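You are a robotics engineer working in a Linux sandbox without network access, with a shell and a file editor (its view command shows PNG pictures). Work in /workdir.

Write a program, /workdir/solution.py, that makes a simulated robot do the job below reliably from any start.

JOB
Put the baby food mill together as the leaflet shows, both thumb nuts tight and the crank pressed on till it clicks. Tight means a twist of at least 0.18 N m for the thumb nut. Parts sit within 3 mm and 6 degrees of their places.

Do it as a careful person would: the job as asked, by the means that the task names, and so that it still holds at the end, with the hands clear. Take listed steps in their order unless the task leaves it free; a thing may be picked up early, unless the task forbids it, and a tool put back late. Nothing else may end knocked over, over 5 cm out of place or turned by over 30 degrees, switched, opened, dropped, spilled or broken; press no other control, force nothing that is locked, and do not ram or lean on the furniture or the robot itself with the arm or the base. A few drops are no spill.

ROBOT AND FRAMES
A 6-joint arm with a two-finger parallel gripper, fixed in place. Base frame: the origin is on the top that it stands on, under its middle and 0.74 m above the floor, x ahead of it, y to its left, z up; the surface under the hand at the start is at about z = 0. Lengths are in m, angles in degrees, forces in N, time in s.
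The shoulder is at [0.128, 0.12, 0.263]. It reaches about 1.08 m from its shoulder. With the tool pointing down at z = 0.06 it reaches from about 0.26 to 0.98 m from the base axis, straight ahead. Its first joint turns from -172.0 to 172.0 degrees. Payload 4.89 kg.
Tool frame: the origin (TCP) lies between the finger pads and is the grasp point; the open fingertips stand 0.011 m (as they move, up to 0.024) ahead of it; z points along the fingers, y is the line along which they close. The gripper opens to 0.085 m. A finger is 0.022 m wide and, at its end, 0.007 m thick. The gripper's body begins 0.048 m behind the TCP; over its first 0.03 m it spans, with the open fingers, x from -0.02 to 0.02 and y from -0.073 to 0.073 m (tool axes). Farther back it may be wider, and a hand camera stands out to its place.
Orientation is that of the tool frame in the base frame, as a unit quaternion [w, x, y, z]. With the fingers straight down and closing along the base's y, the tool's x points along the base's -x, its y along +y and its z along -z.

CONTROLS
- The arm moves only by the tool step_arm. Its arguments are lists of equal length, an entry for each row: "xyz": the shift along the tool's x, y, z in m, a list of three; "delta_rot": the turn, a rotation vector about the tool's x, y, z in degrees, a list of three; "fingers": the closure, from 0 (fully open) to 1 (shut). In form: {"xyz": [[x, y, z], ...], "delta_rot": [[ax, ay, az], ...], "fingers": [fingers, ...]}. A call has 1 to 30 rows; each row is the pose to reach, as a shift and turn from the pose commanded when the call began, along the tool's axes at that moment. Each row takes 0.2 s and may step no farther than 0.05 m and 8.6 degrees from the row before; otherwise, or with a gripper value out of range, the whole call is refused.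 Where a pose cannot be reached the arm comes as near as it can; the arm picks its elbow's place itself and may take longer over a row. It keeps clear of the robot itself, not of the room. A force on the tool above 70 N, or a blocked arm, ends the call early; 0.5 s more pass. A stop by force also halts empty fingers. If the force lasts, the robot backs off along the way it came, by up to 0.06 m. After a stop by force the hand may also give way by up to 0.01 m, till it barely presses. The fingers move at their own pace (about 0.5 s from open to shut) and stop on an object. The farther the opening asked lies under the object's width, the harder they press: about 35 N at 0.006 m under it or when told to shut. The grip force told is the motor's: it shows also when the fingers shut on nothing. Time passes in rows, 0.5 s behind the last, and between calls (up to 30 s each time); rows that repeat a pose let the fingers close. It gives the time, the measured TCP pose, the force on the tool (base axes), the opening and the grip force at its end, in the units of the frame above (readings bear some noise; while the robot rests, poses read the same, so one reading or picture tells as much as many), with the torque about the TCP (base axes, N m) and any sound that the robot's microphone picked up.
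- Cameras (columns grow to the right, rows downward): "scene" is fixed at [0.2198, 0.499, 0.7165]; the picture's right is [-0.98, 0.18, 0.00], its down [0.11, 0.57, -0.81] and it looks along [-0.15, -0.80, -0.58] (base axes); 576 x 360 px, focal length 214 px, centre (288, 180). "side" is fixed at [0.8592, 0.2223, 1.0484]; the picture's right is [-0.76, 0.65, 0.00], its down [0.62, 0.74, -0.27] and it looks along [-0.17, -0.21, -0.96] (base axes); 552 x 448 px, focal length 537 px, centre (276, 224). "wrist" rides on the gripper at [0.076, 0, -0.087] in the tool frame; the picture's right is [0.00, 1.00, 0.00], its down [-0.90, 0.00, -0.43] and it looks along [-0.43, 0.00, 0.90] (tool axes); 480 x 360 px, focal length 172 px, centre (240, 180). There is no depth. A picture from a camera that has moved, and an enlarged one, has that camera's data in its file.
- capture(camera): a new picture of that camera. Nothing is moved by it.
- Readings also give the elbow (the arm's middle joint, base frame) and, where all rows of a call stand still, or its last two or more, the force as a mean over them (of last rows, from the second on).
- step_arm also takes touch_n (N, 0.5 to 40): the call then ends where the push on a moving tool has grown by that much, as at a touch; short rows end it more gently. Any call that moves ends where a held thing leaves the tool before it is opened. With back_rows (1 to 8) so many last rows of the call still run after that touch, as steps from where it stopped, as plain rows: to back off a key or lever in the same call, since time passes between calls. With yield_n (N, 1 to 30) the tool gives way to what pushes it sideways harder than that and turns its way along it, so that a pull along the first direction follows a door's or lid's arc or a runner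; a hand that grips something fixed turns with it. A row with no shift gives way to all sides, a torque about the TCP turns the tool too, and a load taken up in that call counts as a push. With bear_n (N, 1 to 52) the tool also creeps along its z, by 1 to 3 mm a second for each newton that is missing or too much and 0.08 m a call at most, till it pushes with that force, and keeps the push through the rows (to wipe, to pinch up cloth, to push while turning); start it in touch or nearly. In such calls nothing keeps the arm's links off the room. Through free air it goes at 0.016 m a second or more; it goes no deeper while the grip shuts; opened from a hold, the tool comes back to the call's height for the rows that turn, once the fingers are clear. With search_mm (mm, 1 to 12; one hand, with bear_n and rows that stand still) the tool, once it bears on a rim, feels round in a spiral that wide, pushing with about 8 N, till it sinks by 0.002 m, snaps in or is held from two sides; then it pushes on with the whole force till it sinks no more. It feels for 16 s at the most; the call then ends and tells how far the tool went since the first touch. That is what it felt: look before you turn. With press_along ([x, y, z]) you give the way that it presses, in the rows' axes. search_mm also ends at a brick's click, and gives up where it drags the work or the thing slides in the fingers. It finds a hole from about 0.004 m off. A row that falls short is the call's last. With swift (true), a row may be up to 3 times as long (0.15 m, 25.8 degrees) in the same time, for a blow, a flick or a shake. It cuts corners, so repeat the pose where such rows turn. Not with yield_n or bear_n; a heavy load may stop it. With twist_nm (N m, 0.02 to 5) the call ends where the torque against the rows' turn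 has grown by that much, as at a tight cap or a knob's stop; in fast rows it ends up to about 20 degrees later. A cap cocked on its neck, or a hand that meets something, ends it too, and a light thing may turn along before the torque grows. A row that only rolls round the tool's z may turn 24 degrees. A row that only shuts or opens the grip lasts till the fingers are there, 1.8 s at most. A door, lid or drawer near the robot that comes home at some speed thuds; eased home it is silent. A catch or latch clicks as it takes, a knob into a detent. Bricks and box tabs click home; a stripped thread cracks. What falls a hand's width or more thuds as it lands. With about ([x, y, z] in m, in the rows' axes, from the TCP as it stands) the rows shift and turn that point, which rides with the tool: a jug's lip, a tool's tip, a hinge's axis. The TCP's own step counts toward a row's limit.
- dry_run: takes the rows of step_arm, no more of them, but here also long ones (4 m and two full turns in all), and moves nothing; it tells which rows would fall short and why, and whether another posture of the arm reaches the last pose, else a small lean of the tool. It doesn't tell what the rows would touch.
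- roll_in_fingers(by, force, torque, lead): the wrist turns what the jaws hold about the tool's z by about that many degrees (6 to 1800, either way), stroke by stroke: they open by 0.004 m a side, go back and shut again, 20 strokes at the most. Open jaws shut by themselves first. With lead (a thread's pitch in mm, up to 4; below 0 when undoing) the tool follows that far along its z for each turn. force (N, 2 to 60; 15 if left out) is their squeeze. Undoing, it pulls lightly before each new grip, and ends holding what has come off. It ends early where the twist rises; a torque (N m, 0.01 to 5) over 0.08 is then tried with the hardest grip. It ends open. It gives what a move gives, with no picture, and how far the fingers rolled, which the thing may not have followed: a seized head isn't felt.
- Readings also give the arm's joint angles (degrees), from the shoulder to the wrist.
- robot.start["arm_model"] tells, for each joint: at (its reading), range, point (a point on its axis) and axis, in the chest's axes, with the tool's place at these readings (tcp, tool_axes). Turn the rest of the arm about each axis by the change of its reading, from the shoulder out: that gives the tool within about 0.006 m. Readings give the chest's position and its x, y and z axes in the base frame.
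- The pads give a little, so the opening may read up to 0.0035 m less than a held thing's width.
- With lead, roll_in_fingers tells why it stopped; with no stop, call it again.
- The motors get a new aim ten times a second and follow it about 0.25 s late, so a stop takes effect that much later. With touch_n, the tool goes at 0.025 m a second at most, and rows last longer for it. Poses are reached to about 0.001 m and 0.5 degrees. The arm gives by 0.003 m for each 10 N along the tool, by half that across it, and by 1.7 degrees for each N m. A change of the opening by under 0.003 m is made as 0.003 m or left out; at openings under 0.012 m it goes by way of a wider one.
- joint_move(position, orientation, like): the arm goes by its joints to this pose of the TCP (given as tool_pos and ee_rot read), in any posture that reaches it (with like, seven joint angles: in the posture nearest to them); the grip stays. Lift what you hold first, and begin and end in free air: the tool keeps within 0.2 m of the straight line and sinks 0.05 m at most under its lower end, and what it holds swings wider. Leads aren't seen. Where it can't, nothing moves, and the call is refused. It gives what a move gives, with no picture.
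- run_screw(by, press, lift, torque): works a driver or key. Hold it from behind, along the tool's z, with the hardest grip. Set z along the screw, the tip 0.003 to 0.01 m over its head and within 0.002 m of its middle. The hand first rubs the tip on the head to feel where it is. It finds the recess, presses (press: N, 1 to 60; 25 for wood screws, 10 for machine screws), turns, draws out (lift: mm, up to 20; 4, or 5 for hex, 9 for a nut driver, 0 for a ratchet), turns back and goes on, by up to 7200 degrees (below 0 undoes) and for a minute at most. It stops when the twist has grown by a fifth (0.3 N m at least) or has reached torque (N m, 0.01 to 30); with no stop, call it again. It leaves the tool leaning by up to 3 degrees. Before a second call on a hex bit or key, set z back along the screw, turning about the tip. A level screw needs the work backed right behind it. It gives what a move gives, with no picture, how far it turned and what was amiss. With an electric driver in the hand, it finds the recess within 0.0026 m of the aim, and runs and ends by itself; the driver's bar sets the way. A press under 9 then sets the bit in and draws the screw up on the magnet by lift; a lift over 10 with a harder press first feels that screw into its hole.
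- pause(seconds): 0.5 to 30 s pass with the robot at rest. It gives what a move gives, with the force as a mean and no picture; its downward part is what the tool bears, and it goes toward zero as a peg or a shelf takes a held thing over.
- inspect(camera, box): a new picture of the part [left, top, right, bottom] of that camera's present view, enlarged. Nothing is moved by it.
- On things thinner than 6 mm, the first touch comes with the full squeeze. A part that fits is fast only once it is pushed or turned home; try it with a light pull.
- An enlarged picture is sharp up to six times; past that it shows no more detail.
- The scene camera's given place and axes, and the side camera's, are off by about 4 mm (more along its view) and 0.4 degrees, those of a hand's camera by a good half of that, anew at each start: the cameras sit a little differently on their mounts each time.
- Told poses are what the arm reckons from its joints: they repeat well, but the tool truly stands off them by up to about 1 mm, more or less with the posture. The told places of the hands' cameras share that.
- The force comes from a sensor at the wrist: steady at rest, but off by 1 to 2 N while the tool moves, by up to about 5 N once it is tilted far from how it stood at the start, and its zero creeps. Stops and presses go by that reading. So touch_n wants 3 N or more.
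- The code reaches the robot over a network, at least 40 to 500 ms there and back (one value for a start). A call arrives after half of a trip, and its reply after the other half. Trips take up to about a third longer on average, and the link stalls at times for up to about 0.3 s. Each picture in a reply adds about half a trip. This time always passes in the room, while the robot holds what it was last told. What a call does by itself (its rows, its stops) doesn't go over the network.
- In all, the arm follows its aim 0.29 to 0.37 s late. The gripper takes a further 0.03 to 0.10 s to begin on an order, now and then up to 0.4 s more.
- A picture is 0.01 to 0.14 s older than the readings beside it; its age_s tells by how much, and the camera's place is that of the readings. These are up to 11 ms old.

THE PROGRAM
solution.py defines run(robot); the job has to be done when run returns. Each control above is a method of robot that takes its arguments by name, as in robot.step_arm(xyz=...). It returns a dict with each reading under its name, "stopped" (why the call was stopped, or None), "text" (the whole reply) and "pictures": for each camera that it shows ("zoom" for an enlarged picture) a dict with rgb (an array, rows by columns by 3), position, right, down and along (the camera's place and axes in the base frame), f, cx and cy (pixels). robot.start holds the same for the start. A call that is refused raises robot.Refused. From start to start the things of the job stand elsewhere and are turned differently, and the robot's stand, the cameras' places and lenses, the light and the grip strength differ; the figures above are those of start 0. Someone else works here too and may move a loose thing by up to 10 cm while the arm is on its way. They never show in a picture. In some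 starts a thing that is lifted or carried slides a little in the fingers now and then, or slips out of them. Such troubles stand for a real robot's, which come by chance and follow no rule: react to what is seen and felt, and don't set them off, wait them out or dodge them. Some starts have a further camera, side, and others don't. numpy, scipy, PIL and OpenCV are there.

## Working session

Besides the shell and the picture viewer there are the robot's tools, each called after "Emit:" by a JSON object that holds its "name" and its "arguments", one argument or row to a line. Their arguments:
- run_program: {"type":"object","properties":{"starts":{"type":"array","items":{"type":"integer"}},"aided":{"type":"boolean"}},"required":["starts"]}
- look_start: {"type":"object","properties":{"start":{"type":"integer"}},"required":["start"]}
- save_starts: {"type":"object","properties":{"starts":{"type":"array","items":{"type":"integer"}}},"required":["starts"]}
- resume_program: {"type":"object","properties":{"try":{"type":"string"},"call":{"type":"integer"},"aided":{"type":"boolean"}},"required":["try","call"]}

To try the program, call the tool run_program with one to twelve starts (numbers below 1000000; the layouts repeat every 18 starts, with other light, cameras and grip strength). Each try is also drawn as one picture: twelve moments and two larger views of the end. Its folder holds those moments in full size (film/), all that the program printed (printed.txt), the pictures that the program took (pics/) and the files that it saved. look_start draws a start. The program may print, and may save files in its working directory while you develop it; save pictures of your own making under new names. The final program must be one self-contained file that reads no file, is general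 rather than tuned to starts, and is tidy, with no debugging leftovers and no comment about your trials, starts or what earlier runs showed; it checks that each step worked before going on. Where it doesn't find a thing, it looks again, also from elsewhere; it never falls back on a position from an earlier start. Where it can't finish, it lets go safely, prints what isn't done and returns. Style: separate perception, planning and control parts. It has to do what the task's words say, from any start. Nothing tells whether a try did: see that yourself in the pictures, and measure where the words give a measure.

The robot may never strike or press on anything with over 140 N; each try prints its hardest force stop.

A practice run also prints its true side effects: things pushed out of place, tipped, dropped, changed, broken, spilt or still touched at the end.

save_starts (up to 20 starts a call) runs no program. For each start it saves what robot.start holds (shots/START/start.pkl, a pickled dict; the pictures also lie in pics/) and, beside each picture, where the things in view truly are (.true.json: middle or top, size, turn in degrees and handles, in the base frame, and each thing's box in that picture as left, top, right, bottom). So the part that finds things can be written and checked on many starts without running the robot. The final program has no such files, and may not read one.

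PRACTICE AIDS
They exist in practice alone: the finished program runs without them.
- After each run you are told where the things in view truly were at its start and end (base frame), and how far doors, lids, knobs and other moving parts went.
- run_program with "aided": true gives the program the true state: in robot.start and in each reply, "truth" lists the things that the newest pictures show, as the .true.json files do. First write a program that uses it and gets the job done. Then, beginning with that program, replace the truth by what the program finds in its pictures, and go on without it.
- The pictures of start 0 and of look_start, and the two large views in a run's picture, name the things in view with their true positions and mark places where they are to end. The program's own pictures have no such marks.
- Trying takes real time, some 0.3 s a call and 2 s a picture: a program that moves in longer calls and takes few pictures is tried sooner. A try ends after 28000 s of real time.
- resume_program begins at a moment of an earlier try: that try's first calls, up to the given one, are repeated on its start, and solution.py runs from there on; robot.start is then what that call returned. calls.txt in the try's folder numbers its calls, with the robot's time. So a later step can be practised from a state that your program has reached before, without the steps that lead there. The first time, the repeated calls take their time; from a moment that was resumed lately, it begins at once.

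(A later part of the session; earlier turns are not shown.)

```bash
cd /workdir/dev; cat src/30_fit.py src/35_find.py
```

```text
# =====================================================================================
# Perception: pictures, and fitting a mesh's edges to them
# =====================================================================================

NEAR = 0.005


class View:
    """A picture with the pose of its camera, and the things that may hide others in it (its screens)."""

    def __init__(self, picture, correction):
        rgb = np.asarray(picture["rgb"], np.float32)
        self.f = float(picture["f"])
        self.centre = np.array([picture["cx"], picture["cy"]], float) - 0.5
        self.size = np.array(rgb.shape[1::-1])
        axes = np.array([picture["right"], picture["down"], picture["along"]], float).T
        told = shift(*picture["position"])
        told[:3, :3] = Rotation.from_matrix(axes).as_matrix()
        self.tool = told @ inverse(MOUNT)
        self.pose = told @ correction
        self.screens = []
        red, green, blue = np.moveaxis(np.log(rgb + 12), 2, 0)
        self.brightness = cv2.GaussianBlur(rgb.mean(2), (0, 0), 0.8)
        self.chroma = cv2.GaussianBlur(np.dstack([red - green, green - blue]), (0, 0), 0.8)
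        shade = cv2.GaussianBlur(np.sqrt(rgb + 4).mean(2) / 6, (0, 0), 0.8)
        self.channels = np.dstack([shade, self.chroma * np.float32([1.6, 1.2])])
        self.colours = self.hand = None
        self.covers = {}

    def pixels(self, camera_points):
        return self.centre + self.f * camera_points[..., :2] / np.maximum(camera_points[..., 2:], 1e-3)

    def project(self, points):
        return self.pixels(apply(inverse(self.pose), points))

    def holds(self, pixels, margin=0.0):
        return ((pixels >= margin) & (pixels <= self.size - 1 - margin)).all(-1)

    def sample(self, image, pixels):
        return cv2.remap(image, pixels.astype(np.float32), None, cv2.INTER_LINEAR, borderMode=cv2.BORDER_REPLICATE)

    def paint(self, mesh, pose):
        """An image with the mesh's colours where it shows, and -1 elsewhere."""
        canvas = np.full(self.size[::-1], -1, np.int8)
        corners, colours = mesh.front_triangles(inverse(self.pose) @ pose)
        for i in np.argsort(-norm(corners.mean(1))):
            polygon = corners[i] if corners[i, :, 2].min() > NEAR else ahead_of_camera(corners[i])
            if len(polygon):
                cv2.fillConvexPoly(canvas, np.round(self.pixels(polygon) * 8).astype(np.int32), int(colours[i]), shift=3)
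        return canvas

    def uncovered(self):
        """The pixels that none of the screens covers."""
        free = np.ones(self.size[::-1], bool)
        for mesh, pose in self.screens:
            key = id(mesh), pose.tobytes()
            if key not in self.covers:
                self.covers[key] = cv2.dilate(np.uint8(self.paint(mesh, pose) >= 0), np.ones((5, 5))) > 0
            free &= ~self.covers[key]
        return free


def ahead_of_camera(polygon):
    """The part of a camera-frame polygon that lies ahead of the camera."""
    result = []
    for a, b in zip(polygon, np.roll(polygon, -1, 0)):
        if a[2] > NEAR:
            result.append(a)
        if (a[2] > NEAR) != (b[2] > NEAR):
            result.append(a + (b - a) * (NEAR - a[2]) / (b[2] - a[2]))
    return np.array(result)


def hidden(points, triangles, slack=0.0006):
    """Which camera-frame points lie behind any of the camera-frame triangles."""
    if not len(points):
        return np.zeros(0, bool)
    triangles = triangles[(triangles[:, :, 2] > NEAR).all(1)]
    flat, spots = triangles[:, :, :2] / triangles[:, :, 2:], points[:, :2] / points[:, 2:]
    near = (flat.max(1) > spots.min(0)).all(1) & (flat.min(1) < spots.max(0)).all(1)
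    a, b, c = np.moveaxis(triangles[near], 1, 0)
    volume = (a * np.cross(b, c)).sum(1)
    solid = np.abs(volume) > 1e-15
    shares = [(points @ (np.cross(p, q)[solid] / volume[solid, None]).T) for p, q in ((b, c), (c, a), (a, b))]
    total = sum(shares)
    inside = np.minimum(np.minimum(shares[0], shares[1]), shares[2]) > 1e-4
    return (inside & (total > 1 + slack / points[:, 2:])).any(1)


class Outline:
    """Points along the edges of a mesh that show in a view, with the edges' directions in the picture."""

    def __init__(self, mesh, to_camera, view, count=400, spacing=4.0):
        edges = mesh.drawn_edges(to_camera)
        ends = apply(to_camera, mesh.vertices)[edges]
        ahead = (ends[:, :, 2] > 0.02).all(1)
        edges, pixels = edges[ahead], view.pixels(ends[ahead])
        near = (pixels.max(1) > 0).all(1) & (pixels.min(1) < view.size).all(1)
        edges, pixels = edges[near], pixels[near]
        spans = pixels[:, 1] - pixels[:, 0]
        lengths = np.minimum(norm(spans), view.size[0])
        marks = np.arange(spacing / 2, lengths.sum(), max(spacing, lengths.sum() / count))
        which = np.searchsorted(np.cumsum(lengths), marks)
        share = (np.cumsum(lengths)[which] - marks) / lengths[which]
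        points = mesh.vertices[edges[which, 0]] * (1 - share[:, None]) + mesh.vertices[edges[which, 1]] * share[:, None]
        seen = apply(to_camera, points)
        keep = view.holds(view.pixels(seen), 3)
        blockers = [mesh.front_triangles(to_camera)[0]]
        blockers += [other.front_triangles(inverse(view.pose) @ pose)[0] for other, pose in view.screens]
        keep[keep] = ~hidden(seen[keep], np.concatenate(blockers))
        self.points = points[keep]
        self.pixels = view.pixels(seen[keep])
        self.along = unit(spans[which][keep])
        self.across = self.along[:, ::-1] * [-1, 1]

    def steps(self, view, reach, most=5):
        """For each point, the offsets across its edge and the strengths of the clearest steps in the picture."""
        offsets = np.arange(-np.ceil(reach) - 2, np.ceil(reach) + 3)
        line = self.pixels[:, None] + offsets[:, None] * self.across[:, None]
        rows = np.array([view.sample(view.channels, line + k * self.along[:, None]) for k in (-2, -1, 0, 1, 2)])
        profile = rows.mean(0)
        slope = norm(profile[:, 2:] - profile[:, :-2]) / 2
        sideways = norm(rows[3] + rows[4] - rows[0] - rows[1])[:, 1:-1] / 6
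        left, middle, right = slope[:, :-2], slope[:, 1:-1], slope[:, 2:]
        peak = (middle > left) & (middle >= right) & view.holds(line[:, 2:-2], 1)
        strength = np.where(peak, np.maximum(middle - sideways[:, 1:-1] - 0.003, 0), 0)
        place = offsets[2:-2] + 0.5 * (right - left) / np.maximum(2 * middle - left - right, 1e-9) * peak
        best = np.argsort(-strength, 1)[:, :most]
        strength = np.take_along_axis(strength, best, 1)
        return np.take_along_axis(place, best, 1), strength / (strength + 0.03)


@dataclass
class Fit:
    values: np.ndarray
    spread: np.ndarray
    support: float
    points: int


def align(tracks, priors, reaches, start=0.0):
    """Find the values that lay meshes' edges on the steps in their pictures.

    A track is (mesh, view, function from the values to the mesh's pose in the camera's frame). The values may
    stray from zero by about their priors. Each round looks across the edges as far as one of the reaches (m).
    """
    priors = np.maximum(priors, 1e-9)
    state, spread, support, count = start / priors, np.ones(len(priors)), 0.0, 0
    for reach in reaches:
        rows, places, strengths, widths = [], [], [], []
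        for mesh, view, to_camera in tracks:
            pose = to_camera(state * priors)
            outline = Outline(mesh, pose, view)
            if len(outline.points) < 4:
                continue
            width = float(np.clip(reach * view.f / np.median(apply(pose, outline.points)[:, 2]), 3, 60))
            moved = [view.pixels(apply(to_camera((state + 1e-3 * e) * priors), outline.points)) for e in np.eye(len(priors))]
            rows.append(((np.array(moved) - outline.pixels) * outline.across).sum(2).T / 1e-3)
            place, strength = outline.steps(view, width)
            places.append(place)
            strengths.append(strength)
            widths.append(np.full(len(place), width))
        if not rows:
            return Fit(state * priors, priors, 0.0, 0)
        rows, places, strengths, widths = map(np.concatenate, (rows, places, strengths, widths))
        change = np.zeros(len(priors))
        for share in np.geomspace(0.6, 0.12, 14):
            blur = np.maximum(share * widths, 0.7)[:, None]
            pull = strengths * np.exp(-0.5 * ((places - (rows @ change)[:, None]) / blur) ** 2)
            total = pull.sum(1) + 1e-9
            weight = total / (total + 0.15) / (2 + blur[:, 0]) ** 2
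            normal = rows.T @ (rows * weight[:, None]) + np.eye(len(priors))
            change = np.linalg.solve(normal, rows.T @ (weight * (pull * places).sum(1) / total) - state)
        state += change
        close = np.abs(places - (rows @ change)[:, None]) < 1.5
        support, count = float(((strengths * close).max(1) > 0.15).mean()), len(rows)
        spread = np.sqrt(np.diag(np.linalg.inv(normal)))
    return Fit(state * priors, spread * priors, support, count)



def refine(mesh, pose, views, frame, priors, reaches, guesses=()):
    """The pose that fits the views best, moved along and about the axes of a frame; also the fit.

    The search begins at the pose itself and at each of the other guesses.
    """
    def moved(values):
        return frame @ nudge(values) @ inverse(frame) @ pose

    tracks = [(mesh, view, lambda values, eye=inverse(view.pose): eye @ moved(values)) for view in views]
    best = align(tracks, priors, reaches)
    for guess in guesses:
        change = inverse(frame) @ guess @ inverse(pose) @ frame
        fit = align(tracks, priors, reaches, np.r_[change[:3, 3], rotation_vector(change)])
        if fit.support > best.support + 0.015:
            best = fit
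    return moved(best.values), best

# =====================================================================================
# Perception: finding things by their colours
# =====================================================================================


def wood_chroma(view):
    """The chroma of the table's wood in a view, or None if too little of it shows."""
    warmth, yellowness = np.moveaxis(view.chroma, 2, 0)
    wood = (warmth > 0.08) & (warmth < 0.45) & (yellowness > 0.2) & (yellowness < 0.7) & (view.brightness > 60)
    return np.median(view.chroma[wood], 0) if wood.mean() > 0.15 else None


def colour_shares(view, wood):
    """For each pixel, how pale, green and orange it is beside the wood, and how unlike the wood at all."""
    redder, yellower = np.moveaxis(view.chroma - wood, 2, 0)
    lit = ramp(view.brightness, 20, 40)
    orange = ramp(redder, 0.08, 0.18)
    green = ramp(-redder, 0.10, 0.22) * ramp(yellower, -0.14, -0.06)
    pale = ramp(-yellower, 0.06, 0.14) * (1 - orange)
    shares = np.dstack([pale, green, orange]) * lit[:, :, None]
    return np.dstack([shares, np.maximum(shares.max(2), 1 - lit)]).astype(np.float32)


def bareness(view, thing):
    """The share of a thing's shape in which a view shows the bare table."""
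    body = view.paint(thing.kind.mesh, thing.pose) >= 0
    return (1 - view.colours[body & view.uncovered(), 3]).sum() / max(body.sum(), 1)


def likeness(view, kind, pose):
    """How well a thing's colours fill its shape and stop at its border (up to 1), and how much of it shows."""
    canvas, free = view.paint(kind.mesh, pose), view.uncovered()
    body = canvas >= 0
    shown = view.holds(view.project(apply(pose, kind.cloud))).mean() * (body & free).sum() / max(body.sum(), 1)
    distance = cv2.distanceTransform(np.uint8(~body), cv2.DIST_L2, 3)
    width = np.clip(0.006 * view.f / norm(pose[:3, 3] - view.pose[:3, 3]), 3, 14)
    border = (distance > 1) & (distance <= 1 + width) & free
    if shown < 0.1 or not border.any():
        return 0.0, shown
    filled = [view.colours[(canvas == colour) & free, colour].mean() for colour in np.unique(canvas[body & free])]
    if kind.marks:
        filled.append(view.sample(view.colours, view.project(apply(pose, [kind.marks])))[..., GREEN].mean())
    return float(np.mean(filled) - view.colours[border, 3].mean()), shown


class Stencil:
    """Points on the top of a resting thing and round it, to be laid over a view at many places at once."""

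    def __init__(self, kind, rest, count=60):
        spacing = kind.size / 40
        points, triangles = kind.mesh.scatter(spacing)
        points = apply(rest, points)
        to_camera = inverse(shift(z=5) @ DOWN)
        top = kind.mesh.normals[kind.mesh.owners[triangles]] @ rest[2, :3] > 0.3
        top[top] = ~hidden(apply(to_camera, points[top]), kind.mesh.front_triangles(to_camera @ rest)[0])
        points, colours = points[top], kind.mesh.colours[triangles[top]]
        margin = max(0.007, 2.5 * spacing)
        chance = np.random.default_rng(0)
        around = chance.uniform(points.min(0) - 2 * margin, points.max(0) + 2 * margin, (60 * count, 3))
        distance, nearest = cKDTree(points[:, :2]).query(around[:, :2])
        around[:, 2] = points[nearest, 2]
        self.around = around[np.abs(distance - margin) < 0.2 * margin][:count]
        chosen = chance.permutation(len(points))[:count]
        marks = apply(rest, np.reshape(kind.marks * (count // 8), (-1, 3)))
        self.points = np.concatenate([points[chosen], marks])
        self.colours = np.concatenate([colours[chosen], np.full(len(marks), GREEN)])

    def scores(self, view, shares, spots, yaw):
        """The likeness at each spot; shares is the view's colour image, padded with an empty border."""
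        def read(points, colours):
            pixels = view.project(spots[:, None] + apply(turn(Z, yaw), points))
            columns, rows = np.moveaxis(np.clip(np.round(pixels).astype(int) + 1, 0, view.size + 1), 2, 0)
            return shares[rows, columns, colours].mean(1)

        return read(self.points, self.colours) - read(self.around, 3)


def coloured_spots(view, stencil, spots):
    """Those spots at which the view shows the stencil's colours, with plain table near enough."""
    pixels = view.project(spots + [0, 0, np.median(stencil.points[:, 2])])
    inside = view.holds(pixels)
    spots, (columns, rows) = spots[inside], pixels[inside].astype(int).T
    scale = view.f / norm(spots - view.pose[:3, 3])
    coloured = (view.colours[:, :, np.unique(stencil.colours)].max(2) > 0.4) & view.uncovered()
    to_colour, to_table = (cv2.distanceTransform(np.uint8(~mask), cv2.DIST_L2, 3)[rows, columns]
                           for mask in (coloured, view.colours[:, :, 3] < 0.4))
    return spots[(to_colour < norm(stencil.points[:, :2]).min() * scale + 3)
                 & (to_table < 1.5 * norm(stencil.around[:, :2]).min() * scale + 3)]


def proposals(view, kind, centre, radius, count=4):
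    """The likeliest poses, best first, of a thing resting within a radius of a point on a level top."""
    line = np.arange(-radius, radius, np.clip(kind.size / 25, 0.004, 0.015))
    grid = centre + np.array(np.meshgrid(line, line, [0.0])).reshape(3, -1).T
    grid = grid[norm(grid - centre) < radius]
    shares = np.pad(view.colours * view.uncovered()[:, :, None], ((1, 1), (1, 1), (0, 0)))
    found = []
    for index, rest in enumerate(kind.rests):
        stencil = Stencil(kind, rest)
        spots = coloured_spots(view, stencil, grid)
        period = 360 if index else kind.period
        yaws = np.arange(0, period or 1, 6 if kind.size > 0.1 else 15)
        scores = np.array([stencil.scores(view, shares, spots, yaw) for yaw in yaws])
        for _ in range(count):
            if not scores.size or scores.max() < 0.15:
                break
            turned, spot = np.unravel_index(scores.argmax(), scores.shape)
            found.append(shift(*spots[spot]) @ turn(Z, yaws[turned]) @ rest)
            alike = np.abs(wrap(yaws - yaws[turned], period or 360)) < 35
            scores[np.ix_(alike, norm(spots - spots[spot]) < max(0.012, kind.size / 5))] = -1
    scored = [(*likeness(view, kind, pose), pose) for pose in found]
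    scored = [(score, pose) for score, shown, pose in scored if score > 0.25 and shown > 0.35]
    return [pose for _, pose in sorted(scored, key=lambda pair: -pair[0])[:count]]


def fit_resting(views, kind, pose, doubt, freely=False):
    """Refine the pose of a resting thing that is known to about the doubt (m); freely, its height and tilt as well."""
    angle = np.clip(np.degrees(2 * doubt / kind.size), 1, 12)
    level = np.abs(pose[2, :3]).max() > 0.9999
    height, tilt = (doubt, angle) if freely else (0.0006, 0) if level else (0.001, 1.5)
    reaches = np.geomspace(1.5 * doubt, 0.001, 5 if doubt > 0.003 else 3)
    guesses = [pose, pose @ overturned(16)] if kind is NUT else [pose]
    return max((refine(kind.mesh, guess, views, shift(*apply(pose, kind.middle)),
                       [doubt, doubt, height, tilt, tilt, angle], reaches) for guess in guesses),
               key=lambda result: result[1].support)
```

```bash
cd /workdir/dev; cat src/37_rummage.py src/40_eyes.py
```

```text
# =====================================================================================
# Perception: finding a part that has fallen, however it lies
# =====================================================================================


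class Evidence:
    """Where a view shows colours that the known things don't account for (1), or rules a colour out (below 0)."""

    def __init__(self, view, things, distance):
        self.view = view
        depths = np.full((3, *view.size[::-1]), 9, np.float32)
        for thing in things:
            points, colours = thing.kind.skin
            seen = apply(inverse(view.pose) @ thing.pose, points)
            keep = view.holds(view.pixels(seen)) & (seen[:, 2] > NEAR)
            columns, rows = np.round(view.pixels(seen[keep])).astype(int).T
            np.minimum.at(depths, (colours[keep], rows, columns), seen[keep, 2])
        splat = np.ones((2 * int(0.0015 * view.f / distance) + 3,) * 2)
        depths = np.dstack([cv2.erode(depth, splat) for depth in depths])
        depth = depths.min(2)
        expected = cv2.dilate(np.uint8(depths < np.minimum(depth + 0.006, 9)[:, :, None]), splat)
        shares = view.colours[:, :, :3]
        lit = ramp(view.brightness, 20, 40)[:, :, None]
        free = view.paint(view.hand, view.tool)[:, :, None] < 0
        self.odds = np.pad((shares * (1 - expected) - 0.7 * (1 - shares) * lit) * free, ((1, 1), (1, 1), (0, 0)))
        self.depth = np.pad(depth, 1)

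    def spots(self, colours, count, chance):
        """Places on the known things or on the table, drawn from those behind the unexplained colours."""
        rows, columns = np.nonzero(self.odds[:, :, np.unique(colours)].max(2) > 0.5)
        drawn = chance.integers(0, max(len(rows), 1), count * (len(rows) > 0))
        rows, columns = rows[drawn], columns[drawn]
        eye = self.view.pose[:3, 3]
        rays = np.c_[(np.c_[columns, rows] - 1 - self.view.centre) / self.view.f, np.ones(len(rows))]
        rays = rays @ self.view.pose[:3, :3].T
        return eye + rays * np.minimum(self.depth[rows, columns], eye[2] / np.maximum(-rays[:, 2], 0.1))[:, None]

    def weigh(self, points, normals, colours):
        """For each row of surface points, the mean odds at them, as far as they face the camera and aren't hidden."""
        to_camera = inverse(self.view.pose).astype(np.float32)
        seen = points @ to_camera[:3, :3].T + to_camera[:3, 3]
        facing = np.maximum(-((normals @ to_camera[:3, :3].T) * unit(seen)).sum(2), 0)
        columns, rows = np.moveaxis(np.clip(self.view.pixels(seen) + 1.5, 0, self.view.size + 1).astype(int), 2, 0)
        return (self.odds[rows, columns, colours] * facing * (seen[:, :, 2] < self.depth[rows, columns] + 0.006)).mean(1)


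class Rummage:
    """Weighs poses of a part by the colours in several views. The part lies on the table or on the known things."""

    CELL = 0.003

    def __init__(self, kind, views, things, centre):
        self.kind, self.centre = kind, centre
        self.chance = np.random.default_rng(0)
        self.evidence = [Evidence(view, things, norm(view.pose[:3, 3] - centre)) for view in views]
        points, triangles = kind.mesh.scatter(kind.size / 40)
        chosen = self.chance.permutation(len(points))[:300]
        self.points = np.float32(points[chosen] - kind.middle)
        self.normals = np.float32(kind.mesh.normals[kind.mesh.owners[triangles[chosen]]])
        self.colours = kind.mesh.colours[triangles[chosen]]
        relief = np.zeros((400, 400), np.float32)
        for thing in things:
            points = apply(thing.pose, thing.kind.skin[0])
            np.maximum.at(relief, self.cells(points), points[:, 2])
        self.relief = cv2.erode(relief, np.ones((3, 3)))

    def cells(self, points):
        return tuple(np.clip((points[..., i] - self.centre[i]) / self.CELL + 200, 0, 399).astype(int) for i in (0, 1))

    def weigh(self, turns, places, propped):
        """The scores and the middles of poses.

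        A place is x, y and the lift off the table or, where the part is propped, off whatever lies beneath it.
        """
        matrices = np.float32(turns.as_matrix()).transpose(0, 2, 1)
        middles = np.float32(places * [1, 1, 0])
        points = self.points @ matrices + middles[:, None]
        middles[:, 2] = (self.relief[self.cells(points)] * propped[:, None] - points[:, :, 2]).max(1) + places[:, 2]
        points[:, :, 2] += middles[:, 2:]
        odds = [evidence.weigh(points, self.normals @ matrices, self.colours) for evidence in self.evidence]
        return 4 * np.mean(odds, axis=0) - 3 * np.abs(places[:, 2]), middles

    def score(self, pose):
        """About the share of a part at this pose that shows as unexplained colour."""
        points, normals = apply(pose, self.points + self.kind.middle)[None], (self.normals @ pose[:3, :3].T)[None]
        return 4 * float(np.mean([evidence.weigh(points, normals, self.colours) for evidence in self.evidence]))

    def draw(self, radius, count):
        """Random turns and places of the part near unexplained colours within a radius of the centre."""
        chance, rests = self.chance, self.kind.rests
        spots = np.concatenate([evidence.spots(self.colours, 4000, chance) for evidence in self.evidence])
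        spots = np.concatenate([spots[norm((spots - self.centre)[:, :2]) < radius], [self.centre]])
        tilts = chance.normal(0, 1, (count, 3)) * [1, 1, 0] * chance.choice([0, 0.3, 1.2, 1.2], (count, 1))
        turns = (Rotation.from_rotvec(chance.uniform(0, 2 * np.pi, (count, 1)) * Z) * Rotation.from_rotvec(tilts)
                 * Rotation.from_matrix([rest[:3, :3] for rest in rests])[chance.integers(0, len(rests), count)])
        places = spots[chance.integers(0, len(spots), count)] - turns.apply(self.points.mean(0))
        return turns, (places + chance.normal(0, self.kind.size / 12, (count, 3))) * [1, 1, 0]

    def guesses(self, radius, count, apart=0.0, climbers=160, tries=16):
        """Unlike poses within a radius of the centre, likeliest first, found by climbing from random ones."""
        chance, size = self.chance, self.kind.size
        turns, places = self.draw(radius, 100 * climbers)
        propped = chance.random(len(places)) < 0.7
        scores, middles = self.weigh(turns, places, propped)
        order = np.argsort(-scores)
        sorts = np.round(np.c_[turns.apply(Z) * 1.5, middles / (0.03 + size / 2)])[order]
        best = order[np.sort(np.unique(sorts, axis=0, return_index=True)[1])[:climbers]]
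        for stride in np.geomspace(0.4, 0.03, 20):
            origin = np.repeat(best, tries)
            moves = chance.normal(0, stride, (len(origin), 6)) * (chance.random((len(origin), 6)) < 0.5)
            moves[::tries] = 0
            turns, propped = turns[origin] * Rotation.from_rotvec(moves[:, 3:]), propped[origin]
            places = places[origin] + moves[:, :3] * [size / 4, size / 4, 0.01]
            scores, middles = self.weigh(turns, places, propped)
            best = scores.reshape(-1, tries).argmax(1) + tries * np.arange(len(best))
        poses = []
        for i in best[np.argsort(-scores[best])]:
            pose = shift(*middles[i]) @ turn(turns[i].as_rotvec(degrees=True)) @ shift(*-self.kind.middle)
            taken = any(self.kind.alike(pose, other) or norm(apply(other, self.kind.middle) - middles[i]) < apart
                        for other in poses)
            if len(poses) < count and scores[i] > 0 and not taken:
                poses.append(pose)
        return poses

# =====================================================================================
# Perception: what is known of the things, kept up to date with the wrist camera
# =====================================================================================


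class Eyes:
    """Takes the pictures. Knows the things on the table, the mill among them, and the part in the fingers."""

    def __init__(self, robot, arm):
        self.robot, self.arm = robot, arm
        self.correction = np.eye(4)
        self.wood = np.array([0.22, 0.35])
        self.things, self.lost = [], []
        self.held = None

    def look(self, points=None, margin=0.01):
        """A view of all that the camera sees, or an enlarged one round some points."""
        box = None if points is None else self.box_round(points, margin)
        if box is None:
            view = View(self.robot.capture(camera="wrist")["pictures"]["wrist"], self.correction)
            wood = wood_chroma(view)
            self.wood = self.wood if wood is None else wood
        else:
            view = View(self.robot.inspect(camera="wrist", box=box)["pictures"]["zoom"], self.correction)
        view.colours = colour_shares(view, self.wood)
        view.hand = hand_mesh(self.arm.gap)
        return view

    def look_at_held(self):
        return self.look(apply(self.arm.tool, self.held.cloud))

    def box_round(self, points, margin):
        """The part of the whole picture that holds the points, or None if that is nearly all of it."""
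        whole = View(self.robot.start["pictures"]["wrist"], np.eye(4))
        seen = apply(inverse(self.arm.tool @ MOUNT @ self.correction), points)
        pixels = np.clip(whole.pixels(seen), 0, whole.size)
        share = ((np.ptp(pixels, axis=0) + 2 * margin * whole.f / np.median(norm(seen))) / whole.size).max()
        if share > 0.9:
            return None
        size = whole.size * max(share, 1 / 6)
        corner = np.clip((pixels.min(0) + pixels.max(0) - size) / 2, 0, whole.size - size)
        return [int(value) for value in np.round([*corner, *(corner + size)])]

    def screen(self, views, subject=None):
        """Set all that is known, but for the subject, as the views' screens."""
        for view in views:
            view.screens = [(view.hand, view.tool)]
            view.screens += [(thing.kind.mesh, thing.pose) for thing in self.things if thing is not subject]
            if self.held not in (None, subject):
                view.screens.append((self.held.kind.mesh, view.tool @ self.held.pose))
        return views

    def calibrate(self):
        """Find how the camera sits on its mount from the open finger pads; tells whether they were seen well."""
        view = self.look(apply(self.arm.tool, OPEN_PADS.vertices), 0.006)
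        fit = align([(OPEN_PADS, view, lambda values: inverse(MOUNT @ nudge(values)))],
                    [0.002, 0.002, 0.003, 0.15, 0.15, 0.15], [0.006, 0.003, 0.0015, 0.0008, 0.0005])
        self.correction = nudge(fit.values)
        return fit.support > 0.6

    def identify(self, kind, pose, doubt, subject=None):
        """Try a guess at a resting thing's pose on an enlarged view; gives its merit (0 if false) and the true pose."""
        view, = self.screen([self.look(apply(pose, kind.cloud), doubt + 0.008)], subject)
        pose, fit = fit_resting([view], kind, pose, doubt)
        score, shown = likeness(view, kind, pose)
        least_support, least_shown = (0.78, 0.6) if kind is LEAFLET else (0.45 if score > 0.55 else 0.58, 0.4)
        true = fit.support > least_support and (subject is not None or (shown > least_shown and score > 0.35))
        return true * (fit.support + max(score, 0) / 2), pose

    def confirm(self, thing, doubt):
        """Refine the pose of a thing on the table, or count it as lost; tells whether it is where it was."""
        merit, pose = self.identify(thing.kind, thing.pose, doubt, thing)
        if merit:
            thing.pose = pose
        else:
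            self.lose(thing)
        return merit > 0

    def expect(self, thing, doubt):
        if not self.confirm(thing, doubt):
            raise Mishap(f"the {thing.kind.name} is not where it was")

    def lose(self, thing):
        self.things.remove(thing)
        self.lost.append(thing)

    def regain(self, thing):
        self.lost.remove(thing)
        self.things.append(thing)

    def take(self, thing):
        """Note that the fingers have shut on a thing."""
        self.things.remove(thing)
        thing.pose, self.held = inverse(self.arm.tool) @ thing.pose, thing

    def let_go(self):
        """Note that the held part has left the fingers, and return it."""
        thing, self.held = self.held, None
        thing.pose = self.arm.tool @ thing.pose
        self.things.append(thing)
        return thing

    def take_stock(self, view):
        """Give up the things that a wide view shows to be gone, and search it for the lost ones, large ones first."""
        for thing in list(self.things):
            whole = view.holds(view.project(thing.cloud)).mean() > 0.7
            if whole and bareness(self.screen([view], thing)[0], thing) > 0.3:
                self.confirm(thing, 0.008)
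        below = view.pose[:3, 3] * [1, 1, 0]
        for thing in sorted(self.lost, key=lambda thing: -thing.kind.size):
            best, pose = 0.0, None
            for guess in proposals(self.screen([view])[0], thing.kind, below, 1.2 * view.pose[2, 3]):
                if best < 1.2:
                    found = self.identify(thing.kind, guess, max(0.006, thing.kind.size / 25))
                    best, pose = max((best, pose), found, key=lambda pair: pair[0])
            if best:
                turned = abs(wrap(heading(pose[:3, 0]) - heading(thing.pose[:3, 0]))) > 90
                thing.pose = pose @ turn(Z, 180 * (turned and thing.kind.period == 180 and tilt_of(pose) < 5))
                self.regain(thing)

    def trace(self, thing, views, hunch):
        """Make out a lost part, however it lies, in close views round the pose that it may have."""
        kind, best = thing.kind, 0.0
        rummage = Rummage(kind, self.screen(views), self.things, apply(hunch, kind.middle))
        for guess in [hunch] + rummage.guesses(kind.size / 2 + 0.03, 8):
            pose, fit = fit_resting(views, kind, guess, 0.004, freely=True)
            score = rummage.score(pose)
            sunk = apply(pose, kind.cloud)[:, 2].min() < -0.003
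            if fit.support > 0.5 and score > 0.05 and not sunk and fit.support + score / 2 > best:
                best, thing.pose = fit.support + score / 2, kind.plainest(pose)
        if best:
            self.regain(thing)

    def fit_mill(self, views, mill, pivot):
        """Refine the mill's pose, most truly at a point of it; it counts as lost if it is not made out."""
        level = shift(*mill.pose[:3, 3]) @ turn(Z, heading(mill.pose[:3, 0]))
        guesses = [shift(*0.007 * way) @ level for way in (X, -X, Y, -Y)]
        pose, fit = refine(mill.kind.mesh, level, self.screen(views, mill), level @ shift(*pivot),
                           [0.003, 0.003, 0.001, 0.2, 0.2, 1.0], [0.005, 0.003, 0.0015, 0.001], guesses)
        if fit.support < 0.5:
            self.lose(mill)
            raise Mishap(f"the {mill.kind.name} is not where it was")
        mill.pose = pose

    def fit_held(self, views):
        """Refine the held part's pose in the tool frame; tells whether it was made out."""
        tool, mesh = views[0].tool, self.held.kind.mesh
        for view in self.screen(views, self.held):
            view.screens = view.screens[:1]
        pads = tool @ shift(z=fingertip(self.arm.gap) - 0.008)
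        pose = tool @ self.held.pose
        slides = [shift(z=0.004), shift(z=0.009), shift(x=0.004), shift(x=-0.004)]
        slides += [turn(axis, angle) for axis in (Y, Z) for angle in (-10, -4, 4, 10)]
        guesses = [pads @ slide @ inverse(pads) @ pose for slide in slides]
        pose, fit = refine(mesh, pose, views, pads, [0.0015, 0.0008, 0.0015, 1.5, 4, 4],
                           [0.004, 0.002, 0.001, 0.0007], guesses)
        if fit.support > 0.5:
            self.held.pose = inverse(tool) @ pose
        return fit.support > 0.5

    def fit_seated(self, views, part, seat):
        """Refine the pose of a part that should be at a seat; it counts as lost if it is not made out there."""
        guesses = [shift(z=rise) @ seat for rise in (-0.005, 0.005)]
        part.pose, fit = refine(part.kind.mesh, seat, self.screen(views, part), seat,
                                [0.001, 0.001, 0.002, 1, 1, 4], [0.004, 0.002, 0.001, 0.0007], guesses)
        if fit.support < 0.5:
            self.lose(part)
            raise Mishap(f"the {part.kind.name} can't be made out at its seat")
```

```bash
cd /workdir/dev; cat src/50_plan.py src/60_arm.py
```

```text
# =====================================================================================
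# Planning: postures, clearances, paths and grasps
# =====================================================================================

BACK_OFF = 0.06
LIFT = 0.035
MOST_SLANT = 63


@dataclass
class Posture:
    bearing: float
    stretch: float
    roll: float
    swerve: float
    limbs: list


class Linkage:
    """The arm's links, for the posture (elbow up) in which it holds the tool at a pose."""

    FULL_STRETCH = 0.985

    def __init__(self, start):
        model = start["arm_model"]
        base, shoulder, _, elbow, wrist, knuckle, flange = np.array(model["point"])
        side, link_axis, tool_axis = np.array(model["axis"])[[1, 5, 6]]
        self.base = base + start["chest position"]
        self.offsets = [(point - base) @ side for point in (shoulder, elbow, knuckle)]
        self.upper, self.fore = norm(np.cross([elbow - shoulder, wrist - elbow], side))
        self.link = abs((flange - knuckle) @ link_axis)
        self.hand = (model["tcp"] - knuckle) @ tool_axis

    def posture(self, tool):
        along = tool[:3, 2]
        hub = tool[:3, 3] - self.hand * along
        x, y, _ = hub - self.base
        bearing = np.arctan2(y, x) - np.arcsin(min(1.0, self.offsets[2] / np.hypot(x, y)))
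        out = np.array([np.cos(bearing), np.sin(bearing), 0])
        side = np.cross(Z, out)
        link = unit(np.cross(along, side))
        wrist = hub - self.link * link - self.offsets[2] * side
        span = norm(wrist - self.base)
        bend = np.arccos(np.clip((self.upper ** 2 + span ** 2 - self.fore ** 2) / (2 * self.upper * span), -1, 1))
        rise = np.arctan2(wrist[2] - self.base[2], (wrist - self.base) @ out) + bend
        elbow = self.base + self.upper * (np.cos(rise) * out + np.sin(rise) * Z)
        limbs = [(self.base, self.base + 0.165 * side, 0.062),
                 (self.base + self.offsets[0] * side, elbow + self.offsets[0] * side, 0.056),
                 (elbow, elbow + self.offsets[0] * side, 0.075),
                 (elbow + self.offsets[1] * side, wrist + self.offsets[1] * side, 0.047),
                 (wrist - 0.01 * side, wrist + self.offsets[2] * side, 0.048),
                 (hub - (self.link + 0.02) * link, hub, 0.048),
                 (hub - 0.02 * along, hub + 0.11 * along, 0.048)]
        roll = np.degrees(np.arctan2(np.cross(tool[:3, 0], link) @ along, -link @ tool[:3, 0]))
        swerve = np.degrees(np.arcsin(abs(along @ side)))
        return Posture(np.degrees(bearing), span / (self.upper + self.fore), roll, swerve, limbs)

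    def tool_at(self, bearing, reach, rise, attitude):
        """The tool's pose with the first joint at a bearing and the wrist's hub that far out and up from the shoulder."""
        return shift(*self.base) @ turn(Z, bearing) @ shift(reach, self.offsets[2], rise) @ attitude @ shift(z=self.hand)

    def within_reach(self, tool):
        """The pose, drawn in toward the base as far as the arm needs."""
        inward = shift(*unit((self.base - tool[:3, 3]) * [1, 1, 0]) * 0.004)
        for _ in range(150):
            if self.posture(tool).stretch <= self.FULL_STRETCH:
                break
            tool = inward @ tool
        return tool

    def vantage(self, point, distance, yaw=0.0, tilt=5.0):
        """A pose of the tool from which the camera has a point in the clear part of its picture."""
        tool = turn(Z, heading(point) + yaw) @ turn(Y, tilt) @ DOWN
        sight = apply(tool @ MOUNT, distance * unit(np.array([0, -0.2, 1])))
        return self.within_reach(placed(tool, point - sight))


class Planner:
    """Plans among the things as they stand now. Slack is the room to spare beyond each body's own margin."""

    def __init__(self, linkage, things):
        self.linkage, self.things = linkage, things
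        self.points = np.concatenate([thing.cloud for thing in things] + [[[0, 0, -1.0]]])
        self.tree = cKDTree(self.points)
        self.costs = {}

    def slack(self, tool, gap, load=None):
        """The least slack of hand, arm and load to the things; -1 if any of them would be too near the table."""
        spans = np.array(finger_spans(gap) + BODY_SPANS) * MM
        margins = np.array([0.002] * 6 + [0.006] * 3)
        centres, halves = spans.mean(2), np.ptp(spans, axis=2) / 2
        if (apply(tool, centres)[:, 2] - halves @ np.abs(tool[2, :3]) < margins - 0.0012).any():
            return -1.0
        local = apply(inverse(tool), self.points)
        local = local[norm(local - [0.01, 0, -0.06]) < 0.17]
        gaps = norm(np.maximum(np.abs(local[:, None] - centres) - halves, 0)) - margins
        least = gaps.min(initial=0.04)
        for a, b, radius in self.linkage.posture(tool).limbs:
            if min(a[2], b[2]) < radius + 0.015:
                return -1.0
            points = self.points[self.points[:, 2] > min(a[2], b[2]) - radius - 0.06] - a
            share = np.clip(points @ (b - a) / norm(b - a) ** 2, 0, 1)
            least = min(least, norm(points - share[:, None] * (b - a)).min(initial=1) - radius - 0.012)
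        if load is not None:
            carried = apply(tool @ load.pose, load.kind.cloud[::2])
            least = min(least, self.tree.query(carried, distance_upper_bound=0.05)[0].min() - 0.003,
                        carried[:, 2].min())
        return float(least)

    def arch(self, start, goal, height):
        """Three runs of poses: up from the start to a height, across with the wrist unwinding, and down to the goal."""
        def line(a, b):
            return [between(a, b, share) for share in np.linspace(0, 1, int(strides(a, b, 0.02, 6)) + 2)]

        tops = [self.linkage.within_reach(placed(pose, [*pose[:2, 3], max(height, pose[2, 3])])) for pose in (start, goal)]
        rolls = [self.linkage.posture(pose).roll for pose in tops]
        unrolled = [pose @ turn(Z, -roll) for pose, roll in zip(tops, rolls)]
        bearings = np.unwrap([heading(pose[:3, 3]) for pose in tops], period=360)
        ahead = [turn(Z, -bearing) @ pose for pose, bearing in zip(unrolled, bearings)]
        count = int(max(strides(*unrolled, 0.02, 6), abs(rolls[1] - rolls[0]) / 6)) + 2
        across = [turn(Z, np.interp(share, (0, 1), bearings)) @ between(*ahead, share)
                  @ turn(Z, np.interp(share, (0, 1), rolls)) for share in np.linspace(0, 1, count)]
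        return [[self.linkage.within_reach(pose) for pose in run] for run in (line(start, tops[0]), across, line(tops[1], goal))]

    def path(self, start, goal, gap, load=None, lowest=0.0):
        """The lowest clear way between two poses of the tool that crosses over at a given height or above."""
        floor = min(0.0, self.slack(start, gap, load), self.slack(goal, gap, load)) - 0.002
        best, best_slack = None, floor
        for height in np.arange(np.clip(min(start[2, 3], goal[2, 3]), lowest, 0.5), 0.53, 0.03):
            up, across, down = self.arch(start, goal, height)
            if any(self.slack(pose, gap, load) < floor for pose in up + down):
                continue
            least = min(self.slack(pose, gap, load) for pose in across)
            if least > best_slack + 0.002:
                best, best_slack = up + across + down, least
            if least > 0.022:
                break
        if best is None:
            raise Mishap("no clear way for the arm")
        return best

    def cost(self, tool, width, rise):
        """How awkward it is to come to a grasp along the fingers and to lift from it; infinite if it can't be done."""
        if tool[2, 2] > -np.cos(np.radians(MOST_SLANT)):
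            return np.inf
        key = np.round(tool[:3] * [50, 50, 50, 500]).astype(int).tobytes()
        if key not in self.costs:
            self.costs[key] = self.reckon_cost(tool, width, rise)
        return self.costs[key]

    def reckon_cost(self, tool, width, rise):
        poses = [tool, tool @ shift(z=-BACK_OFF / 2), tool @ shift(z=-BACK_OFF), shift(z=rise) @ tool]
        postures = [self.linkage.posture(pose) for pose in poses]
        stretch, roll = max(posture.stretch for posture in postures), abs(postures[0].roll)
        if stretch > Linkage.FULL_STRETCH or roll > 165 or postures[0].swerve > 62:
            return np.inf
        least = 1.0
        for pose in poses:
            least = min(least, self.slack(pose, width + SPARE_GAP))
            if least < 0:
                return np.inf
        return 3 * ramp(-least, -0.012, 0) + 3 * ramp(stretch, 0.94, 0.985) + (roll / 110) ** 2

    def free_spots(self, thing, corners, count=4):
        """Clear spots for setting a part down, best first, between places that are known to be on the table."""
        spots = np.array([a + share * (b - a) for a, b in itertools.combinations(corners, 2)
                          for share in np.linspace(0, 1, 9)]) * [1, 1, 0]
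        room = cKDTree(self.points * [1, 1, 0]).query(spots)[0] - thing.kind.size / 2
        merit = np.minimum(room, 0.10) - 0.4 * np.abs(norm(spots) - 0.76) - 0.05 * norm(spots - thing.middle)
        chosen = []
        for spot in spots[room > 0.01][np.argsort(-merit[room > 0.01])]:
            if len(chosen) < count and all(norm(spot - other) > 0.06 for other in chosen):
                chosen.append(spot)
        return chosen

    def rests(self, thing, corners):
        """For one free spot after another, the poses in which a part can be set down there."""
        for spot in self.free_spots(thing, corners):
            yield [shift(*spot) @ turn(Z, yaw) @ rest for rest in thing.kind.rests for yaw in range(0, 360, 30)]

    def transfer(self, thing, seats, rise, corners):
        """The grasp with which to take a part next and its goal: a seat, or else a rest from which to take it anew.

        Also tells whether the goal is a seat.
        """
        grasps = thing.kind.grasps
        own = np.array([grasp.cost for grasp in grasps])

        def costs_at(poses):
            return np.array([[self.cost(pose @ grasp.tool, grasp.width, LIFT) for grasp in grasps] for pose in poses])

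        picking = costs_at([thing.pose])[0] + own
        seating = np.array([[self.cost(seat @ grasp.tool, grasp.width, rise) if grasp.true else np.inf
                             for grasp in grasps] for seat in seats])
        for rests in itertools.chain([[]], self.rests(thing, corners)):
            resting, onward = costs_at(rests).reshape(-1, len(grasps)), seating
            for _ in range(3):
                leaving = (resting + own + onward.min(0)).min(1)
                onward = np.concatenate([seating, resting + leaving[:, None] + 6])
            total = picking + onward
            if np.isfinite(total).any():
                goal, grasp = np.unravel_index(total.argmin(), total.shape)
                return grasps[grasp], (seats + rests)[goal], goal < len(seats)
        raise Mishap(f"there is no way to take the {thing.kind.name}")

    def parking(self, held, tool, width, corners):
        """The handiest pose in which to set down a part that is in the fingers, upright if that can be."""
        for rests in self.rests(Thing(held.kind, tool @ held.pose), corners):
            costs = [self.cost(rest @ inverse(held.pose), width, LIFT) + tilt_of(rest) / 10 for rest in rests]
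            if np.isfinite(costs).any():
                return rests[np.argmin(costs)]
        raise Mishap(f"there is no place to set the {held.kind.name} down")

    def upright_tool(self, pose, height, width, yaws):
        """The handiest pose of the tool straight over a part, with the fingertips at a height (m) above its foot."""
        level = shift(*pose[:3, 3]) @ turn(Z, heading(pose[:3, 0]))
        tools = [level @ shift(z=height + fingertip(width)) @ turn(Z, yaw) @ DOWN for yaw in yaws]
        costs = [self.cost(tool, width, LIFT) for tool in tools]
        if not np.isfinite(costs).any():
            raise Mishap("the hand has no room over the mill")
        return tools[np.argmin(costs)]

# =====================================================================================
# Control: moving the arm and the fingers
# =====================================================================================

MOST_ROWS = 30


class Arm:
    """Sends rows of poses. Rows count from the commanded pose (the aim), so that is tracked beside the measured one."""

    def __init__(self, robot):
        self.robot = robot
        self.closure = 0.0
        self.hold = None
        self.heard = ""
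        self.read(robot.start)

    def read(self, reply, aim=None):
        w, x, y, z = reply["ee_rot"]
        self.tool = shift(*reply["tool_pos"])
        self.tool[:3, :3] = Rotation.from_quat([x, y, z, w]).as_matrix()
        self.gap = float(np.clip(reply["finger_gap"], 0, FULL_GAP))
        self.force = np.array(reply["contact_force"])
        self.stopped = reply["stopped"] or ""
        self.heard += str(reply.get("heard", ""))
        self.aim = self.tool if aim is None or self.stopped else between(aim, self.tool, 0.35)
        if self.hold is not None and ("left the tool" in self.stopped or self.gap < 0.4 * self.hold):
            self.hold = None
            raise Dropped("the part slipped out of the fingers")

    def send(self, poses, **options):
        """Go through poses a row each; tells whether all of them were gone through."""
        for first in range(0, len(poses), MOST_ROWS):
            batch = poses[first:first + MOST_ROWS]
            rows = [inverse(self.aim) @ pose for pose in batch]
            self.read(self.robot.step_arm(xyz=[row[:3, 3].tolist() for row in rows],
                                          delta_rot=[rotation_vector(row).tolist() for row in rows],
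                                          fingers=[self.closure] * len(rows), **options), batch[-1])
            if self.stopped:
                return False
        return True

    def follow(self, path, stride=0.04):
        """Go along a path through free air, easing in and out."""
        path = [self.aim, *path]
        marks = np.cumsum([0] + [strides(a, b, stride, 7) + 1e-6 for a, b in zip(path, path[1:])])
        count = int(marks[-1]) + 4 if marks[-1] > 1 else 2
        paces = np.minimum(np.minimum(np.arange(1, count + 1), np.arange(count, 0, -1) - 0.5) / 3, 1)
        places = np.interp(np.cumsum(paces) / paces.sum() * marks[-1], marks, np.arange(len(path)))
        rows = [between(path[int(place)], path[min(int(place) + 1, len(path) - 1)], place % 1) for place in places]
        if not self.send(rows + rows[-1:]):
            raise Mishap(f"a move ended early ({self.stopped})")

    def settle(self, goal, points):
        """Go to a pose so that some points of the tool frame stand truly over their places.

        The joints stick on short moves, so each approach comes from a little way off in every direction.
        """
        for attempt in range(6):
            sense = (-1) ** attempt
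            self.follow([placed(turn([1, 1, 1], 0.8 * sense) @ goal, goal[:3, 3] + [0.002 * sense, 0.002 * sense, 0.003])])
            self.send([goal] * 2)
            if norm((apply(self.tool, points) - apply(goal, points))[:, :2]).max() < 0.00036 + 0.00005 * attempt:
                break

    def feel(self, goal, touch, edges=(0.0,)):
        """Go straight to a pose until a touch, slowest near the edges (distances before the goal); tells what is left."""
        start = self.aim
        length = left = max(norm(goal[:3, 3] - start[:3, 3]), 1e-4)
        rows = []
        while left > 0:
            left -= np.clip(0.5 * np.abs(left - np.array(edges)).min() - 0.001, 0.001, 0.005)
            rows.append(between(start, goal, min(1.0, 1 - left / length)))
        self.send(rows, touch_n=touch)
        return float((goal[:3, 3] - self.tool[:3, 3]) @ (goal[:3, 3] - start[:3, 3]) / length)

    def set_gap(self, gap):
        """Set the opening that the next rows carry."""
        self.closure = float(np.clip(1 - gap / FULL_GAP, 0, 1))

    def open(self, gap):
        self.hold = None
        self.set_gap(gap)
        self.send([self.aim])

    def grip(self, width):
        """Shut the fingers; tells whether they hold something of about that width."""
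        self.open(0.0)
        if max(0.0015, width - 0.004) < self.gap < width + 0.004:
            self.hold = self.gap
        return self.hold is not None

    def screw(self, pitch, torque):
        """Turn what stands between the fingers down a thread; tells whether the twist rose to the torque."""
        for _ in range(5):
            self.read(self.robot.roll_in_fingers(by=720, torque=torque, lead=pitch))
            if self.stopped:
                break
        return "torque asked for" in self.stopped

    def clicked(self):
        return "snap" in self.heard or "click" in self.heard

    def press(self, forces):
        """Bear down along the fingers with one force after another until a click, then come off."""
        start = self.aim
        for force in forces:
            if not self.clicked():
                self.send([self.aim] * 10, bear_n=force)
        self.follow([start @ shift(z=-0.03)], 0.015)
        self.aim = self.tool
```

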